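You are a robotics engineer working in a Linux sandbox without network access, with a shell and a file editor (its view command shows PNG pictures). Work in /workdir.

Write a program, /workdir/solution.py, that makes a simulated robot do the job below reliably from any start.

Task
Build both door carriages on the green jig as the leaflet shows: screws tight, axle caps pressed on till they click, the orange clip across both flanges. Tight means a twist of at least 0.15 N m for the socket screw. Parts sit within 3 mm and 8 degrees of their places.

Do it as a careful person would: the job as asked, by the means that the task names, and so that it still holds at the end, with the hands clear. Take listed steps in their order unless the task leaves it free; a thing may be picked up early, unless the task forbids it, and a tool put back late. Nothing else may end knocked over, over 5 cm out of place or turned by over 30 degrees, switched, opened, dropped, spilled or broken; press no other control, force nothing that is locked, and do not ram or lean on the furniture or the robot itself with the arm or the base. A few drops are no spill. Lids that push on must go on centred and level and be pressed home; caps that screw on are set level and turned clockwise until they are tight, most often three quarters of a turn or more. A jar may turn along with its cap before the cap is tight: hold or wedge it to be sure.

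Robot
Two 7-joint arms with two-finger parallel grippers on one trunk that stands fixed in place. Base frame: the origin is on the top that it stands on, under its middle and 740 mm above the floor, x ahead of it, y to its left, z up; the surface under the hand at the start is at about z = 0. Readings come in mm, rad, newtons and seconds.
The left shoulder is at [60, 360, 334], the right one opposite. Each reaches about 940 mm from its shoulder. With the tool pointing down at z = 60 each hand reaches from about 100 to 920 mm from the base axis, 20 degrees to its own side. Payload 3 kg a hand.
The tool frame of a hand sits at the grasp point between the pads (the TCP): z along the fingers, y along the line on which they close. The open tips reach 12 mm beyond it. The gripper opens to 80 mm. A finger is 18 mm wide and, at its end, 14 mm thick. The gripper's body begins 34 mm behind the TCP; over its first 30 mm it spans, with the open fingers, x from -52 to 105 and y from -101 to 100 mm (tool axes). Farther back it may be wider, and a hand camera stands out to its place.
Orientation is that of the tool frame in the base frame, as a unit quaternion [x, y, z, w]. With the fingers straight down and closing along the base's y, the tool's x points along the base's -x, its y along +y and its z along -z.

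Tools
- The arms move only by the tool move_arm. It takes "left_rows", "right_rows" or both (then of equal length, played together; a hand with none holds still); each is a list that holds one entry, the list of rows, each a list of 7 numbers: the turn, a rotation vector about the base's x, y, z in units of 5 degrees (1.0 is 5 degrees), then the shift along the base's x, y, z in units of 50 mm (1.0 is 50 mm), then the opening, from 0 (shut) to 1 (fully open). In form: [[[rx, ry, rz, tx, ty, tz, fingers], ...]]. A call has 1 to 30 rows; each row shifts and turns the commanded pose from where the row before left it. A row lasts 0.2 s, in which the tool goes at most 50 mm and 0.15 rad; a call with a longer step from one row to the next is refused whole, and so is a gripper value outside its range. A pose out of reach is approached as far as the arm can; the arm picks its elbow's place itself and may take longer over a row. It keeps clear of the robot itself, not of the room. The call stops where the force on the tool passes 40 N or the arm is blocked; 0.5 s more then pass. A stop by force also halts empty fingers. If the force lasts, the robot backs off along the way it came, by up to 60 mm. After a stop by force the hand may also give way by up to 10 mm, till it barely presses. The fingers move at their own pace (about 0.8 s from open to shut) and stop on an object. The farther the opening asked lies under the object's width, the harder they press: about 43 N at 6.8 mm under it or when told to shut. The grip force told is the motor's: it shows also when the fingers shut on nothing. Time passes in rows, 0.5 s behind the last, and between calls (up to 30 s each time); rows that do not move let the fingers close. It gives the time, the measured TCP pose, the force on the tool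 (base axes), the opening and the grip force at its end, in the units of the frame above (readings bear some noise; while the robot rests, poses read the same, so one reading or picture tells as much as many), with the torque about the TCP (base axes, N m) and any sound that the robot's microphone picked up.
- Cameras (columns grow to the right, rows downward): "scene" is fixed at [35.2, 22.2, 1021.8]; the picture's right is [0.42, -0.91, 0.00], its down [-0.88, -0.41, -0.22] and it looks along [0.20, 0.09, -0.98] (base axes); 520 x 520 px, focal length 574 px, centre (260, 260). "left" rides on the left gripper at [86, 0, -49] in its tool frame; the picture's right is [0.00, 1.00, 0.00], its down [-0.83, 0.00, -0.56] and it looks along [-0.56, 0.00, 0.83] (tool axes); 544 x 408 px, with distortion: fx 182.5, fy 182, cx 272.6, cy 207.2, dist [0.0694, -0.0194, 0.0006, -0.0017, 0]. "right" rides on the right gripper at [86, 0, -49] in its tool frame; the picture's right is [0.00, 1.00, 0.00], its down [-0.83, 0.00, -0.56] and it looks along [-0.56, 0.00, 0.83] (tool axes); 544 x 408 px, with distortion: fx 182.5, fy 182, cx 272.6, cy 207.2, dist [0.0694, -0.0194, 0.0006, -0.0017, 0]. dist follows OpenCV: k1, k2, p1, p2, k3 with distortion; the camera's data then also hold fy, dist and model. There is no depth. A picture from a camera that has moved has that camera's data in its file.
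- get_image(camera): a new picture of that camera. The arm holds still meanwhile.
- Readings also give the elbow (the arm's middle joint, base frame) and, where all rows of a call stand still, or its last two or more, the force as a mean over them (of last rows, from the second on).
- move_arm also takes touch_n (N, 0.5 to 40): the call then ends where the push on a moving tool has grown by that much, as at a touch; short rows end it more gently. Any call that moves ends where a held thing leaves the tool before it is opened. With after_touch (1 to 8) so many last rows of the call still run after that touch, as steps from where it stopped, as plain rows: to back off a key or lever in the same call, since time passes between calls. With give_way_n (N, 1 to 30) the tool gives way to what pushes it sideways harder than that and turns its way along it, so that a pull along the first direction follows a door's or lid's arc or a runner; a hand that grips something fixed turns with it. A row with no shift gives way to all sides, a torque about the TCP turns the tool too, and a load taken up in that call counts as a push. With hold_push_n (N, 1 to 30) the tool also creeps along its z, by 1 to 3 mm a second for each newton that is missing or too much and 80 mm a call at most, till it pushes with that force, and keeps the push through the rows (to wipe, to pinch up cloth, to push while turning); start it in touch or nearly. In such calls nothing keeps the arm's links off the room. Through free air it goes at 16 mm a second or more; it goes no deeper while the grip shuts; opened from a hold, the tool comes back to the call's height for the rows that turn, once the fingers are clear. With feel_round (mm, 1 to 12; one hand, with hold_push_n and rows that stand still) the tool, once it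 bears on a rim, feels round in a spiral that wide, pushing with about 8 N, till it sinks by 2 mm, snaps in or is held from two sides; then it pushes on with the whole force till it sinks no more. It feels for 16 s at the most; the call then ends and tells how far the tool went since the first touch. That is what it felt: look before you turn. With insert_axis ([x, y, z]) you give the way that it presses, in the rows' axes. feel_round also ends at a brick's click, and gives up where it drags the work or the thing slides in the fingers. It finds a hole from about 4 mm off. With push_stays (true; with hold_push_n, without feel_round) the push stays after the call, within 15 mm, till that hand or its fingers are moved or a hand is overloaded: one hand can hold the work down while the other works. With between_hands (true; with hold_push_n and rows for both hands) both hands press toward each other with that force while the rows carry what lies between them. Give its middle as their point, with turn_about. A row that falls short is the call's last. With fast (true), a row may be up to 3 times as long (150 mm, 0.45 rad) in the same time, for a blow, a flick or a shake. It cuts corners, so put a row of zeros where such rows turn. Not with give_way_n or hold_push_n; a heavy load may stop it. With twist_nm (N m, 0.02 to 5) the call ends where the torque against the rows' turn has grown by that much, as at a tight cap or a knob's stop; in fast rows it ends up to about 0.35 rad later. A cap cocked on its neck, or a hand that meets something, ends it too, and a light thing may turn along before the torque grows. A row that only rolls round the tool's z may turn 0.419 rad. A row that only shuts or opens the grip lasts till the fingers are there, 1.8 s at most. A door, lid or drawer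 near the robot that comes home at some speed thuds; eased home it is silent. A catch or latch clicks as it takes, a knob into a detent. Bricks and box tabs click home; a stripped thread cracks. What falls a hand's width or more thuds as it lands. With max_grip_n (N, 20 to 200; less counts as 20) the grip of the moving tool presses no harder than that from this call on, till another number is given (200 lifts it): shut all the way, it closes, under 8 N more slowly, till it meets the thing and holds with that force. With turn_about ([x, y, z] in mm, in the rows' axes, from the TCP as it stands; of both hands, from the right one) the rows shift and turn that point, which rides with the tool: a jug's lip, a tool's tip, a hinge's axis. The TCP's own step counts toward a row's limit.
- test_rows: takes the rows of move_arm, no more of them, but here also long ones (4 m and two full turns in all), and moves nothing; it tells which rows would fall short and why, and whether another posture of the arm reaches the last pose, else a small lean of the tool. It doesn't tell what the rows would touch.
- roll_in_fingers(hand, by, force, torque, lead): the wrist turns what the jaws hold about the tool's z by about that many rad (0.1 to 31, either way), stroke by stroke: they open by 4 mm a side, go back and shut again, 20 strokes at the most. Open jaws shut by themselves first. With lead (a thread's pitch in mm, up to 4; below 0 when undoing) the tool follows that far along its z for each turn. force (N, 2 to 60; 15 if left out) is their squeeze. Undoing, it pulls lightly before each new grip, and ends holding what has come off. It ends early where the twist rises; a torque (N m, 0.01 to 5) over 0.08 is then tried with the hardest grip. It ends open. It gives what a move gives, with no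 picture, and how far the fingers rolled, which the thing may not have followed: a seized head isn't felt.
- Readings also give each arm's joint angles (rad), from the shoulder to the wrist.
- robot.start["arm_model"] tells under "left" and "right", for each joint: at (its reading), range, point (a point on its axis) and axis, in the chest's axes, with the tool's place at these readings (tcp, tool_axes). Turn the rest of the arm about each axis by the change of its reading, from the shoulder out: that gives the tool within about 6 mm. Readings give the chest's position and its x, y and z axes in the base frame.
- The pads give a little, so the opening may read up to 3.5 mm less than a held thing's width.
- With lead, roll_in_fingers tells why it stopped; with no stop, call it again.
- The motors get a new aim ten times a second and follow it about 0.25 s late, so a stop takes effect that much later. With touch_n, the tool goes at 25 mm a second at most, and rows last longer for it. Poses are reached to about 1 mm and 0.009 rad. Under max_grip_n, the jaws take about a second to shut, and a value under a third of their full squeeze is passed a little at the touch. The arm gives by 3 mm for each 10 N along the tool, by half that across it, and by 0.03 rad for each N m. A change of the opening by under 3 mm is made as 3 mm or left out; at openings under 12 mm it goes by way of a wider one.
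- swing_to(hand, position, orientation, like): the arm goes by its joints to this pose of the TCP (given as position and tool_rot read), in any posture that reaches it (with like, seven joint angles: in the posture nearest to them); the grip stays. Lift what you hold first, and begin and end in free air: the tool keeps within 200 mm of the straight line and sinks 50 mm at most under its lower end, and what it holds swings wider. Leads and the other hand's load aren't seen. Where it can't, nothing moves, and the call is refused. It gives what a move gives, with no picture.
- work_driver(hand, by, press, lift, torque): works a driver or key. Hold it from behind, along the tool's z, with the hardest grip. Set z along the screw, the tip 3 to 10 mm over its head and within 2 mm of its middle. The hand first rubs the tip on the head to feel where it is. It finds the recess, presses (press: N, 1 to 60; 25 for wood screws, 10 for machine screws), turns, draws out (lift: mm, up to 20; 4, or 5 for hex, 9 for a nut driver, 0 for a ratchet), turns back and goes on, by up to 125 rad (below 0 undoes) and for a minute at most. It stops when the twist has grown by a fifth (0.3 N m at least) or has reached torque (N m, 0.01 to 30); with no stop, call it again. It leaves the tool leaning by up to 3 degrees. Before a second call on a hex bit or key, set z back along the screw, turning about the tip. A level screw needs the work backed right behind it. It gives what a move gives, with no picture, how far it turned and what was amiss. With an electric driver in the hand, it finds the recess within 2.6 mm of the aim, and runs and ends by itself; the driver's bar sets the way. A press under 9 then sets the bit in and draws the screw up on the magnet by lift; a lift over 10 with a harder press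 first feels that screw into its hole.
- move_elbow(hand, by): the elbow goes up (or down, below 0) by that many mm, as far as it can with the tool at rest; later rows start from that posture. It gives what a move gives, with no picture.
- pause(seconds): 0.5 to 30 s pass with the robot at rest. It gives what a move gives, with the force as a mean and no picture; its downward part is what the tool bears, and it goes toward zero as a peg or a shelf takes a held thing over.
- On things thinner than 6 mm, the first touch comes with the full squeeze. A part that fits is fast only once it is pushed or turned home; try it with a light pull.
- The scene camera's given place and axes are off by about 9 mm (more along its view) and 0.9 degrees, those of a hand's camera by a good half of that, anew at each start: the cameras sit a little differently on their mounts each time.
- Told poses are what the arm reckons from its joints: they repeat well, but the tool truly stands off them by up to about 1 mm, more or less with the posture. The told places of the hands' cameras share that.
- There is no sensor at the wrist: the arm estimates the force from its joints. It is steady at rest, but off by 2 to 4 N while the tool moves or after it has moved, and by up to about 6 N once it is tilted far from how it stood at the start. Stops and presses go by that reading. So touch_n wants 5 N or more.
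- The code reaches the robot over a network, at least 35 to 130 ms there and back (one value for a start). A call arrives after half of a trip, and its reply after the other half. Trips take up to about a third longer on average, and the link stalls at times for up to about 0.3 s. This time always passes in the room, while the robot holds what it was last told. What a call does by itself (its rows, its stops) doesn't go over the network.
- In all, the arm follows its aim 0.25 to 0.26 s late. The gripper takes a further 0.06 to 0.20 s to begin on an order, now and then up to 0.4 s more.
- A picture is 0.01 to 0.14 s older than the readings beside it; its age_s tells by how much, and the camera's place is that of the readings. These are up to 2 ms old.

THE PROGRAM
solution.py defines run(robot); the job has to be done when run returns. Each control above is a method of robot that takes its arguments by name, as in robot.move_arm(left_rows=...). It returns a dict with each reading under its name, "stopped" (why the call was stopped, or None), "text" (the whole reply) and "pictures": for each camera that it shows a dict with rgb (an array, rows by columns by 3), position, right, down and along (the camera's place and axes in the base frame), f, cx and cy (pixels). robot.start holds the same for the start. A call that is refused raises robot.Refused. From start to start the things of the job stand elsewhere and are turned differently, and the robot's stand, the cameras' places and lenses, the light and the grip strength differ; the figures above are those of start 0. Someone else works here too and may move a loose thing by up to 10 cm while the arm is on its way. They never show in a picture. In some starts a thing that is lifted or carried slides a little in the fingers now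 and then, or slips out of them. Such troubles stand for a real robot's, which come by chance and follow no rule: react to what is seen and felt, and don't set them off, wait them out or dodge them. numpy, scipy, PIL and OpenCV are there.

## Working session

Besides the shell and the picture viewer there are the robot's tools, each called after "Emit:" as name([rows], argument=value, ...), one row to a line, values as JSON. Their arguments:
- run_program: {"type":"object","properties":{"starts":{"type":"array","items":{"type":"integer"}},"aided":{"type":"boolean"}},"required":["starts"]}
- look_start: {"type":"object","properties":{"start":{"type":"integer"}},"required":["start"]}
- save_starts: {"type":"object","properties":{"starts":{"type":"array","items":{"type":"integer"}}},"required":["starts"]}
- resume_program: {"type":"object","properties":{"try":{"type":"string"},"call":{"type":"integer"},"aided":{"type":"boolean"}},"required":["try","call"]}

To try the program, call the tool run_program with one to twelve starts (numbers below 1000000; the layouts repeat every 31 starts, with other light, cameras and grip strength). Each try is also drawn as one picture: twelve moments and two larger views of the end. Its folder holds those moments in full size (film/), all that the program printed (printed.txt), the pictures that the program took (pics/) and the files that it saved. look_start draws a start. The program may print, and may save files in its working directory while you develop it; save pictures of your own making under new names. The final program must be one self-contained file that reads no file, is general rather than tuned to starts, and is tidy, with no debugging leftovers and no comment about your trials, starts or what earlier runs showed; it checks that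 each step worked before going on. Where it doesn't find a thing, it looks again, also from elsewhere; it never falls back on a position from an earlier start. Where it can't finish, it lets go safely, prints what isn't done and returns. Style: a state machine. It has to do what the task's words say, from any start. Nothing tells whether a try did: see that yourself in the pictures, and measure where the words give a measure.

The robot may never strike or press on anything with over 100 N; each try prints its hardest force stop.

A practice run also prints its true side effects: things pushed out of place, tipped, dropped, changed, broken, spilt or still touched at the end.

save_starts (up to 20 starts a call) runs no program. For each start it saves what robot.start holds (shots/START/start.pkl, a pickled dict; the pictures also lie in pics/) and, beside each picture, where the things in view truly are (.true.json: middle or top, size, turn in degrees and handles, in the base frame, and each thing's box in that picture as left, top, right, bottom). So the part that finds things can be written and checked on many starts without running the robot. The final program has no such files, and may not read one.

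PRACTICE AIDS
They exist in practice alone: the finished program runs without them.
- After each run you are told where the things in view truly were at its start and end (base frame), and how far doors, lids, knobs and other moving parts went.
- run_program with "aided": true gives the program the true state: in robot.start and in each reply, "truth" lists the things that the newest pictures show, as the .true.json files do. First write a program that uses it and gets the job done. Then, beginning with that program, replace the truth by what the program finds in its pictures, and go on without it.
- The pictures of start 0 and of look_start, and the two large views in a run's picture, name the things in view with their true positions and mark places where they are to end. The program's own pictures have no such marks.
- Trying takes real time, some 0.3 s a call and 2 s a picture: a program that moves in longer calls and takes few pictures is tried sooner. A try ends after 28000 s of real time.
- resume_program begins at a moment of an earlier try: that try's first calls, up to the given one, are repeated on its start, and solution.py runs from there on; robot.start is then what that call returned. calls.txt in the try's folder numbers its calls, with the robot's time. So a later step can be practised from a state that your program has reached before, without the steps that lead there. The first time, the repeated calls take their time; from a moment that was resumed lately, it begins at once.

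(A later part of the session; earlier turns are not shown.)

View /workdir/tmp/a.png

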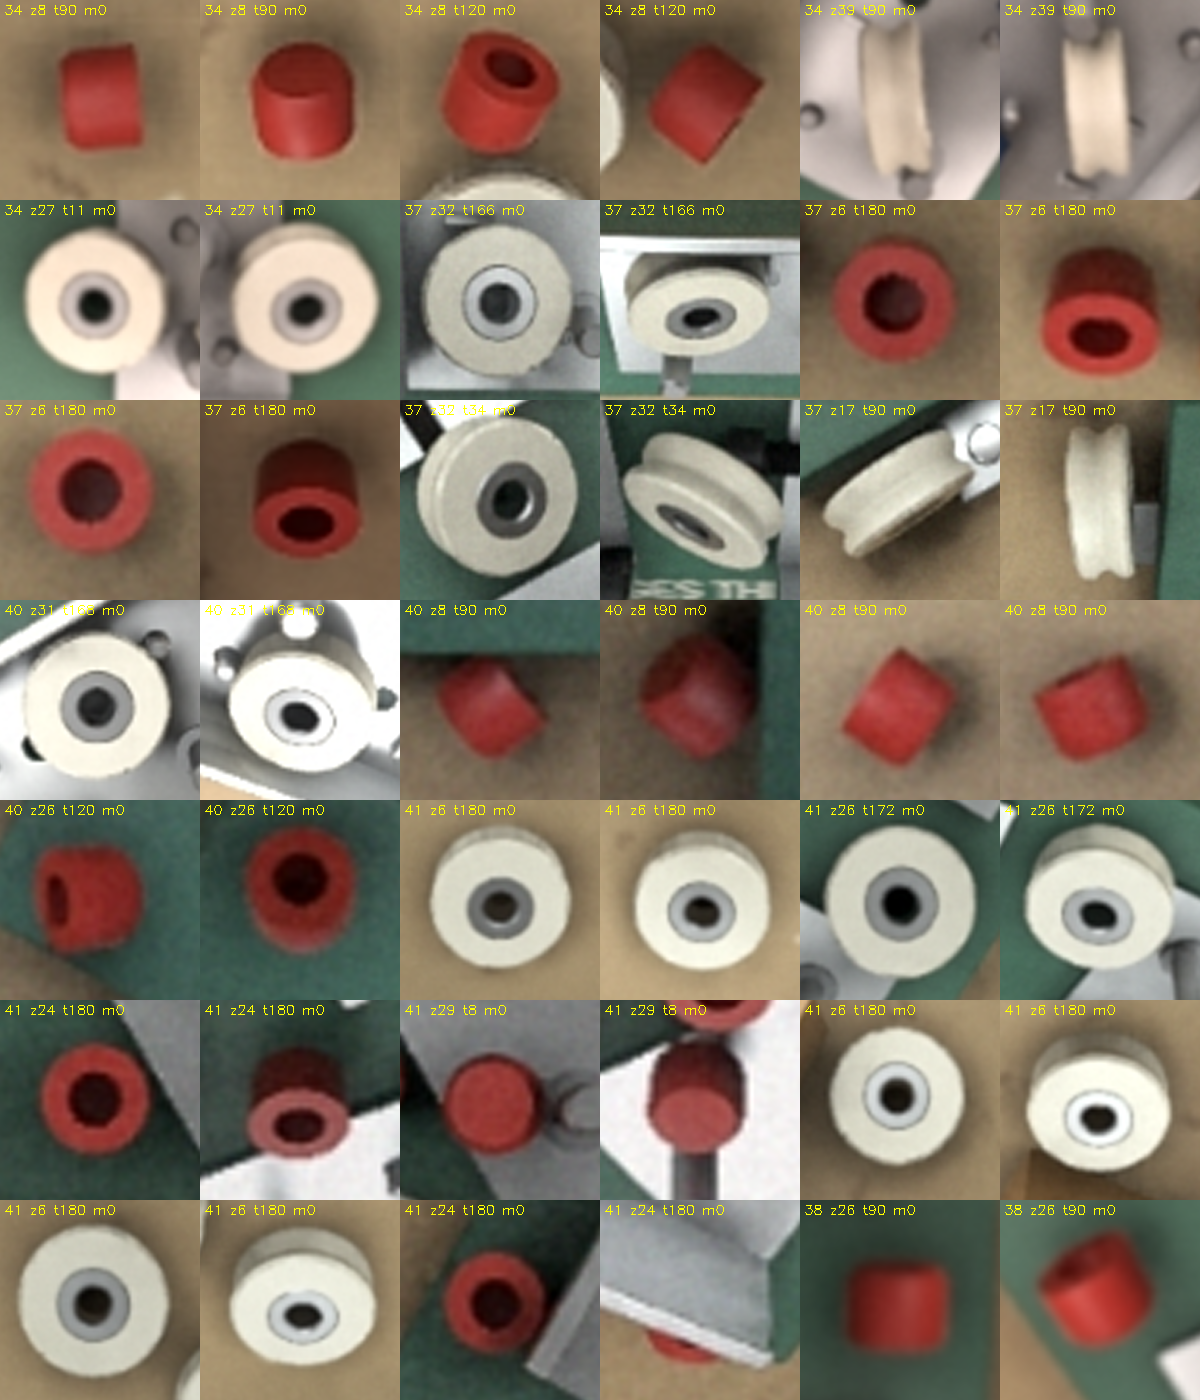

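```bash
cd /workdir; ls; wc -l src/*.py dev/*.py; cat src/10_head.py src/20_shapes.py src/25_things.py
```

```text
dev
pics
runs
shots
solution.py
src
start0
tmp
    96 src/10_head.py
   115 src/20_shapes.py
    42 src/25_things.py
   202 src/30_camera.py
   230 src/40_sight.py
   110 src/50_chain.py
   194 src/55_room.py
   314 src/60_arm.py
   333 src/70_plan.py
   396 src/90_job.py
    31 dev/base0.py
    74 dev/base1.py
    73 dev/cal0.py
    31 dev/cam0.py
    38 dev/data.py
    27 dev/dims.py
     9 dev/drops.py
   101 dev/fit0.py
    14 dev/fit1.py
    18 dev/kin0.py
    24 dev/lay.py
    27 dev/meas0.py
    10 dev/mont.py
    40 dev/rec.py
     8 dev/smont.py
    86 dev/spy.py
    21 dev/survey0.py
    19 dev/why.py
  2683 total
"""Builds two sliding-door carriages on the green jig with a two-armed robot.

A state machine surveys the table with the hand cameras and then works through the leaflet: brackets,
blocks, screws, wheels, caps, clip.  Each part is looked at, picked, measured in the fingers, fitted by
touch and checked.  Lengths are in mm, forces in N, and poses are 4 x 4 matrices in the base frame.
"""
import itertools
from collections import Counter
from contextlib import suppress
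from dataclasses import dataclass
from enum import Enum, auto
from functools import cached_property

import cv2
import numpy as np
from scipy.ndimage import maximum_filter1d
from scipy.optimize import least_squares
from scipy.spatial.transform import Rotation

cv2.setNumThreads(1)

UP = np.array([0.0, 0.0, 1.0])


class Trouble(Exception):
    """A step did not go as planned; the state machine looks again and retries."""


# ---------------------------------------------------------------------------------------------- frames

def frame(x=0.0, y=0.0, z=0.0, yaw=0.0, pitch=0.0, roll=0.0):
    """Pose from a position and angles in degrees about z, then the new y, then the new x."""
    a, b, c = np.radians([yaw, pitch, roll])
    ca, sa, cb, sb, cc, sc = np.cos(a), np.sin(a), np.cos(b), np.sin(b), np.cos(c), np.sin(c)
    return np.array([[ca * cb, ca * sb * sc - sa * cc, ca * sb * cc + sa * sc, x],
                     [sa * cb, sa * sb * sc + ca * cc, sa * sb * cc - ca * sc, y],
                     [-sb, cb * sc, cb * cc, z],
                     [0.0, 0.0, 0.0, 1.0]])


def tool_frame(x, y, z, yaw=0.0, tilt=0.0):
    """Tool pose with the fingers down; the camera looks toward yaw, and a positive tilt raises it."""
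    return frame(x, y, z, yaw, 180.0 + tilt)


def rigid(position, rotation):
    pose = np.eye(4)
    pose[:3, :3], pose[:3, 3] = rotation, position
    return pose


def inverse(pose):
    return rigid(-pose[:3, :3].T @ pose[:3, 3], pose[:3, :3].T)


def carry(pose, points):
    """Points given in the frame (or the stack of frames) pose, in the frame that pose is given in."""
    return np.asarray(points, float) @ np.swapaxes(pose[..., :3, :3], -1, -2) + (
        pose[:3, 3] if pose.ndim == 2 else pose[:, None, :3, 3])


def shifted(pose, by):
    moved = pose.copy()
    moved[..., :3, 3] += by
    return moved


def turn_between(start, goal):
    """Rotation vector, in base axes, that takes the one orientation to the other."""
    return Rotation.from_matrix(goal[..., :3, :3] @ np.swapaxes(start[..., :3, :3], -1, -2)).as_rotvec()


def gap(a, b):
    """Distance in mm and angle in degrees between two poses."""
    return norm(a[:3, 3] - b[:3, 3]), np.degrees(norm(turn_between(a, b)))


def between(start, goal, step, turn):
    """Poses on the straight way to goal, at most step mm and turn rad apart."""
    shift, spin = goal[:3, 3] - start[:3, 3], turn_between(start, goal)
    count = max(1, int(np.ceil(max(norm(shift) / step, norm(spin) / turn))))
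    return [rigid(start[:3, 3] + shift * s, Rotation.from_rotvec(spin * s).as_matrix() @ start[:3, :3])
            for s in np.arange(1, count + 1) / count]


def heading(pose):
    return np.degrees(np.arctan2(pose[1, 0], pose[0, 0]))


def norm(vectors):
    return np.linalg.norm(vectors, axis=-1)


def unit(vectors):
    return vectors / np.maximum(norm(vectors), 1e-9)[..., None]


# ---------------------------------------------------------------------------------------------- shapes

class Box:
    """A box along the axes of its part."""

    def __init__(self, low, high):
        self.low, self.high = np.array(low, float), np.array(high, float)
        points, tangents = [], []
        for axis in range(3):
            count = int(np.clip((self.high - self.low)[axis] / 3, 2, 16))
            others = [(axis + 1) % 3, (axis + 2) % 3]
            for corner in itertools.product(*np.c_[self.low, self.high][others]):
                edge = np.empty((count, 3))
                edge[:, axis] = np.linspace(self.low[axis], self.high[axis], 2 * count + 1)[1::2]
                edge[:, others] = corner
                points.append(edge)
                tangents.append(np.tile(np.eye(3)[axis], (count, 1)))
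        self.outline = np.vstack(points), np.vstack(tangents)
        self.corners = np.array(list(itertools.product(*np.c_[self.low, self.high])))

    def edges(self, eye):
        """Points on the edges, and the edges' directions there."""
        return self.outline

    def distance(self, points):
        beyond = np.abs(points - (self.low + self.high) / 2) - (self.high - self.low) / 2
        return norm(np.maximum(beyond, 0)) + np.minimum(beyond.max(-1), 0)

    def hides(self, points, eye):
        """Which of the points the shape hides from the eye."""
        rays = eye - points + 1e-9
        first, second = (self.low + 0.05 - points) / rays, (self.high - 0.05 - points) / rays
        enter, leave = np.minimum(first, second).max(1), np.maximum(first, second).min(1)
        return (enter < leave) & (leave > 0) & (enter < 1)


class Cylinder:
    """A cylinder along the z axis of its part."""

    def __init__(self, x, y, radius, bottom, top):
        self.centre, self.radius, self.bottom, self.top = np.array([x, y], float), radius, bottom, top
        angles = np.linspace(0, 2 * np.pi, 4 * int(np.clip(radius * 0.8, 3, 8)), endpoint=False)
        self.spokes = np.c_[np.cos(angles), np.sin(angles)]
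        self.corners = np.vstack([self.rim(bottom)[0], self.rim(top)[0]])

    def rim(self, height):
        level = np.zeros(len(self.spokes))
        return (np.c_[self.centre + self.radius * self.spokes, level + height],
                np.c_[-self.spokes[:, 1], self.spokes[:, 0], level])

    def edges(self, eye):
        toward = eye[:2] - self.centre
        spread = np.arccos(min(self.radius / max(norm(toward), 1e-6), 1))
        heights = np.linspace(self.bottom, self.top, 2 * int(np.clip((self.top - self.bottom) / 2, 1, 8)) + 1)[1::2]
        pieces = [self.rim(self.bottom), self.rim(self.top)]
        for angle in np.arctan2(toward[1], toward[0]) + np.array([spread, -spread]):
            foot = self.centre + self.radius * np.array([np.cos(angle), np.sin(angle)])
            pieces.append((np.c_[np.tile(foot, (len(heights), 1)), heights], np.tile(UP, (len(heights), 1))))
        return tuple(np.vstack(column) for column in zip(*pieces))

    def distance(self, points):
        across = norm(points[..., :2] - self.centre) - self.radius
        along = np.abs(points[..., 2] - (self.bottom + self.top) / 2) - (self.top - self.bottom) / 2
        return np.hypot(np.maximum(across, 0), np.maximum(along, 0)) + np.minimum(np.maximum(across, along), 0)

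    def hides(self, points, eye):
        rays, offsets = eye - points + 1e-9, points[:, :2] - self.centre
        a, b = (rays[:, :2] ** 2).sum(1), (offsets * rays[:, :2]).sum(1)
        square = b * b - a * ((offsets ** 2).sum(1) - (self.radius - 0.05) ** 2)
        root = np.sqrt(np.maximum(square, 0))
        first = (self.bottom + 0.05 - points[:, 2]) / rays[:, 2]
        second = (self.top - 0.05 - points[:, 2]) / rays[:, 2]
        enter = np.maximum((-b - root) / a, np.minimum(first, second))
        leave = np.minimum((-b + root) / a, np.maximum(first, second))
        return (square > 0) & (enter < leave) & (leave > 0) & (enter < 1)


class Kind:
    """What a thing is made of: solids, and rings (x, y, radius, height) that show on its faces."""

    def __init__(self, name, solids, rings=(), colour=None, period=360, margin=0.0):
        self.name, self.solids, self.colour, self.margin = name, solids, colour, margin
        self.period = period                    # the turn about its z after which it looks the same; 0 if round
        self.rings = [Cylinder(x, y, radius, z, z).rim(z) for x, y, radius, z in rings]
        self.corners = np.vstack([solid.corners for solid in solids])
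        self.middle = (self.corners.min(0) + self.corners.max(0)) / 2
        self.radius = norm(self.corners - self.middle).max()
        self.skin = np.vstack([solid.edges(self.middle + 1000)[0] for solid in solids])

    def distance(self, points):
        return np.min([solid.distance(points) for solid in self.solids], 0) - self.margin


@dataclass(eq=False)
class Thing:
    kind: Kind
    pose: np.ndarray
    doubt: float = 0.0                          # how far off the pose may be, in mm

    @property
    def middle(self):
        return carry(self.pose, self.kind.middle)

    @property
    def skin(self):
        return carry(self.pose, self.kind.skin)

    def distance(self, points):
        return self.kind.distance(carry(inverse(self.pose), points))

    def hides(self, points, eye):
        """Which of the points it hides from the eye."""
        local = carry(inverse(self.pose), np.vstack([points, eye]))
        return np.any([solid.hides(local[:-1], local[-1]) for solid in self.kind.solids], 0)

# ---------------------------------------------------------------------------------------------- things

BOTH = (-1, 1)
BRACKET = Kind('bracket', [Box((-56, -29.5, 0), (56, 33.5, 4)), Box((-56, -33.5, 0), (56, -29.5, 26)),
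                           Cylinder(0, 15.5, 2.2, 4, 10)]
               + [Cylinder(37 * side, 15.5, 7, 4, 6) for side in BOTH]
               + [Cylinder(37 * side, 15.5, 4, 6, 25.3) for side in BOTH]
               + [Box((12.5 * side - 1, -18.5, 4), (12.5 * side + 1, -6.5, 8)) for side in BOTH],
               [(-40, -14.5, 3.3, 4), (40, -14.5, 3.3, 4), (0, -6.5, 4, 4)], 'grey')
BLOCK = Kind('block', [Box((-10.7, -25.1, 0.3), (10.7, 17.7, 13.7)), Box((-10.7, 17.7, 0.3), (10.7, 25.1, 21.7))],
             [(0, -13.5, 4.5, 14), (0, 8.5, 3, 14)], 'blue')
SCREW = Kind('screw', [Cylinder(0, 0, 3.5, 0, 18), Cylinder(0, 0, 6.4, 18, 26)], [], 'black', 0)
WHEEL = Kind('wheel', [Cylinder(0, 0, 16.8, 0, 2.6), Cylinder(0, 0, 13, 2.6, 10), Cylinder(0, 0, 16.8, 10, 11.6)],
             [(0, 0, 8.5, 11.6), (0, 0, 3.9, 11.6)], 'grey', 0)
CAP = Kind('cap', [Cylinder(0, 0, 7.8, 0, 10.2)], [(0, 0, 6.6, 11.7)], 'red', 0)
CLIP = Kind('clip', [Box((-44.8, -6.8, 0), (44.8, 6.8, 17.7))], [], 'orange', 180)

JIG = Kind('jig', [Box((-149.7, -52.2, 0), (149.7, 52.2, 17.6))]
           + [Cylinder(x, -13.5, 2.4, 17.6, 26.8) for x in (-115, -35, 35, 115)], [], 'green', 180)
TABS = Kind('jig tabs', [Box((150, -12, 0), (174, 12, 5)), Box((-174, -12, 0), (-150, 12, 5))])
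KEY = Kind('key', [Box((-10.2, -35, 81.6), (10.2, 35, 100.6))], [], 'red', 180, margin=4)
HOLDER = Kind('key holder', [Box((-125, -35, 0), (25, 35, 32)), Cylinder(0, 0, 3, 32, 82)], [], 'wood', margin=1)
LEAFLET = Kind('leaflet', [Box((0, -210, 0), (4, 210, 297))], [], 'paper', margin=6)
LEAN = frame(pitch=27)
STAND = Kind('leaflet stand', [Box((5, -205, 0), (193, 205, 6)), Box((50, -190, 0), (150, 190, 100))], margin=3)
WALL = Kind('back wall', [Box((195, -900, 0), (240, 900, 230))], margin=10)

POST = Kind('post', [Cylinder(0, 0, 50, 0, 90), Box((-125, -26, 88), (82, 26, 118))], margin=3)
MAST = Kind('mast', [Cylinder(0, 0, 25, 0, 950)], margin=14)
FOOT = Kind('arm base', [Cylinder(0, 0, 74, 0, 120), Box((-155, -96, 0), (-5, 96, 90)), Cylinder(0, 0, 60, 0, 300)],
            margin=22)

LEVEL = np.eye(4)
RESTS = {                       # the ways that a part lies, each with the turn after which it looks the same
    BRACKET: [(LEVEL, 360)],
    BLOCK: [(LEVEL, 360)],
    CLIP: [(LEVEL, 180)],
    WHEEL: [(LEVEL, 0)],
    CAP: [(LEVEL, 0)],
    SCREW: [(frame(z=2.9, pitch=79), 360)],
}
```

```bash
cd /workdir; cat src/30_camera.py src/40_sight.py
```

```text
# --------------------------------------------------------------------------------------------- cameras

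EYE = np.array([86.0, 0.0, -49.0])              # the hand camera in the tool frame
PAD = np.array([-1.4, 46.0, 3.25])              # middle of the dark pad of a fully open finger, in the tool frame
MOUNT_PLAY = np.array([6, 6, 9, 0.008, 0.008, 0.008])      # how far a camera may sit off its told place and axes
FINGER_PIECES = [np.array([(x * side, y, z) for x, y, z in piece for side in (-1, 1)], float) for piece in (
    [(8, 0.5, 11.5), (7, 14, 12), (9, 0.5, -6.5), (9, 16.5, -3)],
    [(9, 4, -7), (9, 17, -3), (11, 10, -24), (11, 26.5, -24)],
    [(11, 6, -23), (11, 26, -23), (11, 3, -36), (11, 27, -36)])]
BODY_EDGE = np.array([19.0, 0.0, -33.0])        # the gripper's body hides the picture from this point down


class Camera:
    """What has been learnt about one hand camera."""

    def __init__(self):
        self.offset = np.zeros(6)               # shift and turn from the told pose, in the camera's axes
        self.told_mount = None                  # the told camera in the told tool frame
        self.lag = np.zeros(3)                  # from the told places of the tool to those of the camera
        self.shift = np.zeros(3)                # from the camera's told places to those that both arms share
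        self.fingers = np.eye(4)                # where the fingers truly are in the told tool frame
        self.tint = None                        # log(red / green) and log(green / blue) of the bare table

    @property
    def mount(self):
        return mount_pose(self.offset)

    def calibrate(self, views):
        """Finds the camera's true mount from the finger pads and from flecks of the table seen in several views."""
        tools, told = np.array([view.told_tool for view in views]), np.array([view.told for view in views])
        terms = np.concatenate([np.tile(np.eye(3), (len(views), 1, 1)), tools[:, :3, :3]], 2).reshape(-1, 6)
        found = np.linalg.lstsq(np.vstack([terms, np.eye(6)[:3] / 2]), np.r_[(told - tools)[:, :3, 3].ravel(), 0, 0, 0])[0]
        turn = Rotation.from_matrix(np.swapaxes(tools[:, :3, :3], 1, 2) @ told[:, :3, :3]).mean()
        self.lag, self.told_mount = found[:3], rigid(found[3:], turn.as_matrix())
        pads = find_pads(views)
        self.adjust(views, pads, np.empty((0, 6)))
        spots = np.array([(x, y, 0) for x in range(80, 480, 8) for y in range(-440, 440, 8)], float)
        logs = np.log(np.vstack([view.sample(view.rgb, spots[view.shows(spots)]) for view in views]) + 1.0)
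        self.tint = np.median(logs[:, :2] - logs[:, 1:], 0)
        for reach in (12, 4):
            self.adjust(views, pads, match_flecks(views, reach))

    def adjust(self, views, pads, matches):
        told, first = np.array([view.told for view in views]), views[0]
        ends = [(told[matches[:, k].astype(int)], first.rays(matches[:, 2 + 2 * k:4 + 2 * k])) for k in (0, 1)]
        tool = inverse(self.told_mount)
        pad_rays = unit(first.rays(pads))

        def pads_off(offset):
            seen = carry(inverse(mount_pose(offset)) @ tool, [PAD * [1, -1, 1], PAD])
            return pad_rays * norm(seen)[:, None] - seen

        def misfit(offset):
            spots = []
            for poses, rays in ends:
                poses = poses @ mount_pose(offset)
                ways = np.einsum('nij,nj->ni', poses[:, :3, :3], rays)
                spots.append(poses[:, :2, 3] - ways[:, :2] * poses[:, 2:3, 3] / ways[:, 2:])
            return np.r_[(spots[0] - spots[1]).ravel(), 0.4 * pads_off(offset).ravel(), 0.3 * offset / MOUNT_PLAY]

        for loss in ('soft_l1', 'cauchy'):
            self.offset = least_squares(misfit, self.offset, loss=loss, f_scale=0.5, x_scale=MOUNT_PLAY).x
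        self.fingers = frame(*pads_off(self.offset).mean(0) @ (inverse(self.mount) @ tool)[:3, :3])
        for view in views:
            view.remount()


def mount_pose(offset):
    return rigid(offset[:3], Rotation.from_rotvec(offset[3:]).as_matrix())


class View:
    """One picture of a hand camera, with the pose of the tool that took it."""

    def __init__(self, camera, picture, told_tool, opening, others=()):
        self.camera, self.rgb, self.told_tool, self.opening = camera, np.asarray(picture['rgb']), told_tool, opening
        self.others = others                    # balls that cover the other arm
        axes = np.array([picture['right'], picture['down'], picture['along']], float).T
        self.told = rigid(picture['position'], Rotation.from_matrix(axes).as_matrix())
        self.lens = np.array([[picture['f'], 0, picture['cx'] - 0.5], [0, picture['fy'], picture['cy'] - 0.5],
                              [0, 0, 1.0]])
        self.distortion = np.array(picture['dist'], float)
        self.size = np.array(self.rgb.shape[1::-1])
        if camera.told_mount is None:
            camera.told_mount = inverse(told_tool) @ self.told
        self.remount()

    @cached_property
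    def smooth(self):
        return cv2.GaussianBlur(np.float32(self.rgb), (0, 0), 0.6)

    @cached_property
    def colours(self):
        return {name: np.uint8(255 * fit) for name, fit in sort_colours(self).items()}

    def colour(self, name):
        return self.colours[name] / np.float32(255)

    def remount(self):
        self.pose = shifted(self.told @ self.camera.mount, self.camera.shift)
        self.tool = shifted(self.told @ inverse(self.camera.told_mount) @ self.camera.fingers, self.camera.shift)
        self.eye = self.pose[:3, 3]
        hand = np.zeros(self.rgb.shape[:2], np.uint8)
        for piece, side in itertools.product(FINGER_PIECES, (-1, 1)):
            self.paint(hand, carry(self.tool, (piece + [0, self.opening / 2, 0]) * [1, side, 1]))
        hand[int(self.project(carry(self.tool, BODY_EDGE))[1]):] = 1
        hand[[0, -1]] = hand[:, [0, -1]] = 1
        self.open = 1 - cv2.dilate(hand, np.ones((5, 5)))          # 1 where the gripper does not hide the room

    def paint(self, mask, corners):
        """Fills the outline of a convex body."""
        outline = cv2.convexHull(np.round(self.project(corners) * 8).astype(np.int32))
        cv2.fillConvexPoly(mask, outline, 1, shift=3)

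    def depth(self, points):
        return (points - self.eye) @ self.pose[:3, 2]

    def project(self, points):
        """Column and row of points in the base frame; points far outside the view land outside the picture."""
        local = (points - self.eye) @ self.pose[:3, :3]
        depth = np.maximum(local[..., 2], np.hypot(local[..., 0], local[..., 1]) / 2.2 + 1e-6)
        x, y = local[..., 0] / depth, local[..., 1] / depth
        k1, k2, p1, p2, k3 = self.distortion
        square = x * x + y * y
        swell = 1 + square * (k1 + square * (k2 + square * k3))
        bent = np.stack([x * swell + 2 * p1 * x * y + p2 * (square + 2 * x * x),
                         y * swell + 2 * p2 * x * y + p1 * (square + 2 * y * y)], -1)
        return bent * self.lens.diagonal()[:2] + self.lens[:2, 2]

    def rays(self, pixels):
        """Directions of pixels in the camera's axes."""
        pixels = np.asarray(pixels, float).reshape(-1, 1, 2)
        if not len(pixels):
            return np.empty((0, 3))
        flat = cv2.undistortPointsIter(pixels, self.lens, self.distortion, None, None, (3, 40, 1e-6))[:, 0]
        return np.c_[flat, np.ones(len(flat))]

    def land(self, pixels, height):
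        """Where the rays of pixels come down to a height."""
        ways = self.rays(pixels) @ self.pose[:3, :3].T
        return self.eye + ways * (height - self.eye[2]) / np.minimum(ways[:, 2:], -1e-3)

    def sample(self, image, points):
        columns, rows = np.clip(np.round(self.project(points)), 0, self.size - 1).astype(int).T
        return image[rows, columns]

    def shows(self, points):
        """Which points lie inside the picture and are not behind the gripper."""
        return self.sample(self.open, points) > 0


def find_pads(views):
    """Middles of the two dark finger pads, which keep their place in all views of the open gripper."""
    grey = np.median([view.rgb.max(2) for view in views], 0)
    found = []
    for side in (-1, 1):
        column, row = views[0].project(carry(views[0].tool, PAD * [1, side, 1])).astype(int)
        window = grey[row - 50:row + 45, column - 50:column + 50]
        level = (np.percentile(window, 3) + 0.45 * np.median(window)) / 1.45
        _, _, stats, middles = cv2.connectedComponentsWithStats((window < level).astype(np.uint8))
        found.append(middles[1 + np.argmax(stats[1:, cv2.CC_STAT_AREA])] + [column - 50, row - 50])
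    return np.array(found)


def flatten(view, spots):
    """The table at a grid of spots, as if seen from straight above: its fine grain, and where that shows well."""
    pixels = view.project(spots).astype(np.float32)
    logs = np.log(cv2.GaussianBlur(view.rgb, (0, 0), 2) + np.float32(1))
    bare = np.abs(logs[..., :2] - logs[..., 1:] - view.camera.tint).max(2) < 0.08
    usable = cv2.remap(view.open & bare, pixels, None, cv2.INTER_NEAREST)
    usable &= view.depth(spots) < np.cbrt(view.eye[2] * 420 ** 2)
    grey = cv2.remap(np.log(view.rgb.mean(2, np.float32) + 5), pixels, None, cv2.INTER_CUBIC)
    return (cv2.GaussianBlur(grey, (0, 0), 1.2) - cv2.GaussianBlur(grey, (0, 0), 5),
            cv2.erode(usable, np.ones((23, 23)), borderValue=0))


def match_flecks(views, reach):
    """Rows of (view, other view, pixel in the one, pixel in the other) that show the same fleck of the table."""
    middle = np.mean([view.eye[1] for view in views])
    spots = np.dstack(np.meshgrid(np.arange(0.0, 580), np.arange(-440, 440) + middle, 0, indexing='ij'))
    flats = [flatten(view, spots) for view in views]
    half, rows = 10 + reach, []
    for first, (grain, usable) in enumerate(flats):
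        flecks = cv2.goodFeaturesToTrack(grain, 70, 0.03, 14, mask=usable, blockSize=7)
        for j, i in ([] if flecks is None else flecks[:, 0].astype(int)):
            for second in range(first + 1, len(views)):
                area = flats[second][0][max(i - half, 0):i + half + 1, max(j - half, 0):j + half + 1]
                if not flats[second][1][i, j] or area.shape != (2 * half + 1, 2 * half + 1):
                    continue
                fit = cv2.matchTemplate(area, grain[i - 10:i + 11, j - 10:j + 11], cv2.TM_CCOEFF_NORMED)
                a, b = np.unravel_index(fit.argmax(), fit.shape)
                if fit[a, b] > 0.8 and min(a, b) > 0 and max(a, b) < 2 * reach:
                    shift = [a + peak(*fit[a - 1:a + 2, b]) - reach, b + peak(*fit[a, b - 1:b + 2]) - reach, 0]
                    rows.append([first, second, *views[first].project(spots[i, j]),
                                 *views[second].project(spots[i, j] + shift)])
    return np.array(rows).reshape(-1, 6)


def peak(before, top, after):
    """Where the top of a parabola through three values lies, from the middle one."""
    return 0.5 * (before - after) / np.minimum(before - 2 * top + after, -1e-9)

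# ----------------------------------------------------------------------------------------------- sight

ON_TOP = np.array([4.0, 4.0, 0.01, 1e-4, 1e-4, 0.15])      # play in mm and rad of a thing that rests on a level top


def ramp(values, none, full):
    return np.clip((values - none) / (full - none), 0, 1)


def sort_colours(view):
    """For each colour of the job, how well each pixel fits it (0 to 1), judged against the bare table."""
    logs = np.log(view.smooth + 3)
    red, yellow = np.moveaxis(logs[..., :2] - logs[..., 1:] - np.float32(view.camera.tint), 2, 0)
    bare = (np.abs(red) < 0.06) & (np.abs(yellow) < 0.06) & (view.open > 0)
    light = view.smooth.max(2)
    light /= np.median(light[bare]) if bare.sum() > 3000 else 160
    blue, green = ramp(yellow, -0.3, -0.46), ramp(red - yellow, -0.1, -0.24) * ramp(red, -0.14, -0.3)
    crimson = ramp(0.35 * red - yellow, -0.02, 0.06)
    plain = (1 - blue) * (1 - green) * ramp(red, 0.45, 0.3)
    return {'blue': blue, 'green': green, 'paper': ramp(red + yellow, -0.06, -0.16),
            'red': ramp(red, 0.18, 0.48) * crimson * ramp(light, 0.2, 0.3),
            'orange': ramp(red, 0.17, 0.31) * (1 - crimson) * ramp(light, 0.2, 0.3),
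            'wood': ramp(red + yellow, 0.03, 0.1),
            'grey': ramp(red + yellow, -0.08, -0.24) * plain * ramp(light, 0.2, 0.35),
            'black': ramp(light, 0.55, 0.3) * np.maximum(plain, ramp(light, 0.2, 0.12))}


def cover(view, things, margin=0):
    """Mask of the pixels that the things take up, and of margin pixels around them."""
    mask = np.zeros_like(view.open)
    for thing in things:
        for solid in thing.kind.solids:
            points = carry(thing.pose, np.vstack([solid.corners, solid.edges(np.full(3, 1000.0))[0]]))
            points = points[view.depth(points) > 10]
            if len(points):
                view.paint(mask, points)
    return cv2.dilate(mask, np.ones((2 * margin + 1,) * 2))


class Window:
    """A square piece of a picture, scaled so that outlines of one kind of thing are cheap to try in it."""

    def __init__(self, view, kind, colour, usable, middle, slack):
        self.view, self.kind = view, kind
        radius = 1.1 * norm(view.project(middle + kind.radius * ROUND) - view.project(middle)).max()
        self.scale = min(26 / radius, 2.0)
        self.rim = int(np.ceil(max(3, 2.5 * self.scale)))
        self.half, self.slack = int(radius * self.scale) + self.rim + 1, int(slack * self.scale) + 1
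        self.centre = view.project(middle)
        warp = np.c_[np.eye(2) * self.scale, self.half + self.slack - self.centre * self.scale]
        size = (2 * (self.half + self.slack) + 1,) * 2
        self.known = cv2.warpAffine(np.float32(usable), warp, size)
        self.votes = cv2.warpAffine((2 * colour - 1) * usable, warp, size)

    def stencil(self, pose):
        """Weights that are positive inside the thing's outline and negative on a band around it."""
        inside = np.zeros((2 * self.half + 1,) * 2, np.uint8)
        pixels = (self.view.project(carry(pose, self.kind.corners)) - self.centre) * self.scale + self.half
        ends = np.cumsum([len(solid.corners) for solid in self.kind.solids])[:-1]
        for piece in np.split(np.round(pixels * 8).astype(np.int32), ends):
            cv2.fillConvexPoly(inside, cv2.convexHull(piece), 1, shift=3)
        band = cv2.dilate(inside, cv2.getStructuringElement(cv2.MORPH_ELLIPSE, (2 * self.rim + 1,) * 2)) - inside
        return np.float32(inside / max(inside.sum(), 1) - band / max(band.sum(), 1)) / 2

    def slide(self, pose):
        """The best score of the outline anywhere in the window, and the pixel that the thing's middle is then at."""
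        scores = cv2.matchTemplate(self.votes, self.stencil(pose), cv2.TM_CCORR)
        _, best, _, place = cv2.minMaxLoc(scores)
        return best, self.view.project(carry(pose, self.kind.middle)) + (np.array(place) - self.slack) / self.scale

    def rate(self, pose):
        """How well the colour fills the outline and ends at it (1 at best), and the share of it that is in view."""
        stencil, inner = self.stencil(pose), slice(self.slack, -self.slack)
        shown = (np.abs(stencil) * self.known[inner, inner]).sum()
        return (stencil * self.votes[inner, inner]).sum() / max(shown, 0.2), shown


ROUND = unit(np.array([way for way in itertools.product((-1, 0, 1), repeat=3) if any(way)], float))


def rate(view, thing, usable):
    return Window(view, thing.kind, view.colour(thing.kind.colour), usable, thing.middle, 0).rate(thing.pose)


def search(view, kind, rest, period, colour, usable, spot, slack):
    """Poses, near the spot of the thing's middle, at which its outline best fits the colour; one for each half turn."""
    def posed(middle, yaw):
        pose = frame(yaw=yaw) @ rest
        return shifted(pose, middle - carry(pose, kind.middle))

    window = Window(view, kind, colour, usable, spot, slack)
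    yaws = np.arange(0, period, 15.0) if period else np.zeros(1)
    results = [window.slide(posed(spot, yaw)) for yaw in yaws]
    best = int(np.argmax([score for score, _ in results]))
    if results[best][0] < 0.3:
        return []
    middle = view.land(results[best][1], spot[2])[0]
    window = Window(view, kind, colour, usable, middle, 4 + slack / 6)
    poses = []
    for flip in (0, 180) if period == 360 else (0,):
        near = yaws[best] + flip + (np.arange(-16, 17, 4.0) if period else np.zeros(1))
        (_, pixel), yaw = max(((window.slide(posed(middle, yaw)), yaw) for yaw in near), key=lambda pair: pair[0][0])
        poses.append(posed(view.land(pixel, spot[2])[0], yaw))
    return poses


def visible_edges(view, thing, blockers):
    """Points on the thing's edges that the view shows, and the edges' directions, in the thing's frame."""
    eye = carry(inverse(thing.pose), view.eye)
    pieces = [solid.edges(eye) for solid in thing.kind.solids] + thing.kind.rings
    points, tangents = (np.vstack(column) for column in zip(*pieces))
    world = carry(thing.pose, points)
    shown = view.shows(world) & ~thing.hides(world, view.eye)
    sight = unit(thing.middle - view.eye)
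    for other in blockers:
        if norm(np.cross(other.middle - view.eye, sight)) < other.kind.radius + thing.kind.radius:
            shown &= ~other.hides(world, view.eye)
    return points[shown], tangents[shown]


def find_edges(view, pixels, normals, reach):
    """How far along each normal the nearest strong edge of the picture lies, and a weight for it."""
    steps = np.arange(-reach - 0.75, reach + 0.76, 0.25)
    line = pixels[:, None] + steps[:, None] * normals[:, None]
    beside = normals[:, None, ::-1] * [-0.8, 0.8]
    profile = sum(cv2.remap(view.smooth, np.float32(line + beside * side), None, cv2.INTER_CUBIC) for side in BOTH) / 2
    slope, steps = norm(profile[:, 4:] - profile[:, :-4]), steps[2:-2]
    inner = slope[:, 1:-1]
    crests = inner * (inner >= slope[:, :-2]) * (inner >= slope[:, 2:])
    best, every = np.argmax(np.sqrt(crests) * np.exp(-0.7 * (steps[1:-1] / reach) ** 2), 1), np.arange(len(pixels))
    offsets = steps[best + 1] + 0.25 * peak(*(slope[every, best + k] for k in range(3))).clip(-1, 1)
    shade = np.maximum(170 / (profile.mean((1, 2)) + 60), 1)
    return offsets, ramp(crests[every, best] * shade, 6, 26)


def find_outline(view, thing, pixels, normals, reach):
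    """How far along each normal the thing's colour ends, and a weight that is 0 off its outline."""
    def read(image, steps):
        return cv2.remap(image, np.float32(pixels[:, None] + steps[:, None] * normals[:, None]), None, cv2.INTER_LINEAR)

    steps = np.arange(-reach - 1.5, reach + 1.51, 0.25)
    outward = np.round(read(np.float32(cover(view, [thing])), np.array([-1.8, 1.8])) @ [1, -1])
    sums = np.cumsum(read(2 * view.colour(thing.kind.colour) - 1, steps) * outward[:, None], 1)
    best, top = np.argmax(sums - 0.05 * np.abs(steps), 1), sums.max(1)
    return steps[best] + 0.125, ramp(np.minimum(top, top - sums[:, -1]), 0.5, 4)


def fit_edges(thing, views, play, blockers=(), axes=np.eye(3), rough=(), fine=(2.5, 1.5, 1.5)):
    """Moves the thing, within its play along and about the axes, until its edges lie on those in the views.

    It looks for the outline of its colour within the rough reaches (pixels), then for all its edges within the
    fine ones.  Gives the pose and the share of the edges that the pictures bear out.
    """
    pose, moved, support = thing.pose, np.zeros(6), 0.0
    for stage, reach in enumerate([*rough, *fine]):
        if stage in (0, len(rough)):
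            seen = [(view, *visible_edges(view, Thing(thing.kind, pose), blockers)) for view in views]
            seen = [entry for entry in seen if len(entry[1]) > 5]
        if not seen:
            return pose, 0.0
        middle, rows = carry(pose, thing.kind.middle), []
        for view, points, tangents in seen:
            world = carry(pose, points)
            ways = np.stack([tangents @ pose[:3, :3].T, *(np.broadcast_to(axis, world.shape) for axis in axes.T),
                             *(np.cross(axis, world - middle) for axis in axes.T)])
            pixels = view.project(world)
            flow = (view.project(world + 1e-3 * ways) - pixels) / 1e-3
            normals = unit(flow[0])[:, ::-1] * [-1, 1]
            found = (find_outline(view, Thing(thing.kind, pose), pixels, normals, reach) if stage < len(rough)
                     else find_edges(view, pixels, normals, reach))
            rows.append(((flow[1:] * normals).sum(2).T, *found))
        slopes, offsets, strengths = (np.concatenate(column) for column in zip(*rows))
        step = np.zeros(6)
        for _ in range(4):
            weights = strengths / (1 + ((offsets - slopes @ step) / (0.35 * reach)) ** 2)
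            step = np.linalg.solve((slopes.T * weights) @ slopes + np.diag(play ** -2.0),
                                   (slopes.T * weights) @ offsets - moved / play ** 2)
        turn = Rotation.from_rotvec(axes @ step[3:]).as_matrix()
        pose, moved = rigid(middle + axes @ step[:3] - turn @ middle, turn) @ pose, moved + step
        support = np.mean(strengths * np.exp(-((offsets - slopes @ step) / 0.8) ** 2))
    return pose, support


@dataclass
class Sighting:
    thing: Thing
    outline: float                              # how well the colour fits the outline
    shown: float                                # the share of the outline that is in view
    support: float                              # the share of the edges that the picture bears out

    @property
    def score(self):
        return self.outline + self.support

    @property
    def sound(self):
        return self.outline > 0.5 and self.shown > 0.55 and self.score > 0.9 and self.thing.doubt < 15


def spot_things(view, kind, rests, usable, ground, blockers=(), farthest=470):
    """All things of a kind that the view shows; rests are the ways it can lie, each with its period of yaw."""
    colour, usable, found = view.colour(kind.colour), usable.copy(), []
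    blobs = cv2.morphologyEx(np.uint8(colour > 0.5) & usable, cv2.MORPH_CLOSE, np.ones((3, 3)))
    count, labels, stats, centres = cv2.connectedComponentsWithStats(blobs)
    size = kind.corners.max(0) - kind.corners.min(0)
    for label in 1 + np.flatnonzero(stats[1:, cv2.CC_STAT_AREA] > 12):
        pixels = np.argwhere(labels == label)[:, ::-1]
        for _ in range(3):
            best, floor = None, ground(view, pixels.mean(0))
            for rest, period in rests:
                spot = view.land(pixels.mean(0), floor + carry(rest, kind.middle)[2])[0]
                reach = norm(spot - view.eye)
                area = np.prod(np.sort(size)[1:]) * (view.lens[0, 0] / max(view.depth(spot), 1)) ** 2
                if reach > farthest or view.eye[2] - spot[2] < 0.33 * reach or not 0.15 < len(pixels) / area < 5:
                    continue
                for pose in search(view, kind, rest, period, colour, usable, spot, np.ptp(pixels, axis=0).max() / 2.5):
                    pose, support = fit_edges(Thing(kind, pose), [view], ON_TOP, blockers, rough=(8, 4))
                    outline, shown = rate(view, Thing(kind, pose), usable)
                    thing = Thing(kind, pose, (reach / 200 / max(shown * min(2 * support, 1), 0.1)) ** 2)
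                    if ground(view, view.project(thing.middle)) == floor and (not best or outline + support > best.score):
                        best = Sighting(thing, outline, shown, support)
            if best is None or best.outline < 0.3 or best.shown < 0.4:
                break
            found.append(best)
            usable &= 1 - cover(view, [best.thing], 1)
            pixels = pixels[usable[pixels[:, 1], pixels[:, 0]] > 0]
            if len(pixels) < 12:
                break
    return found
```

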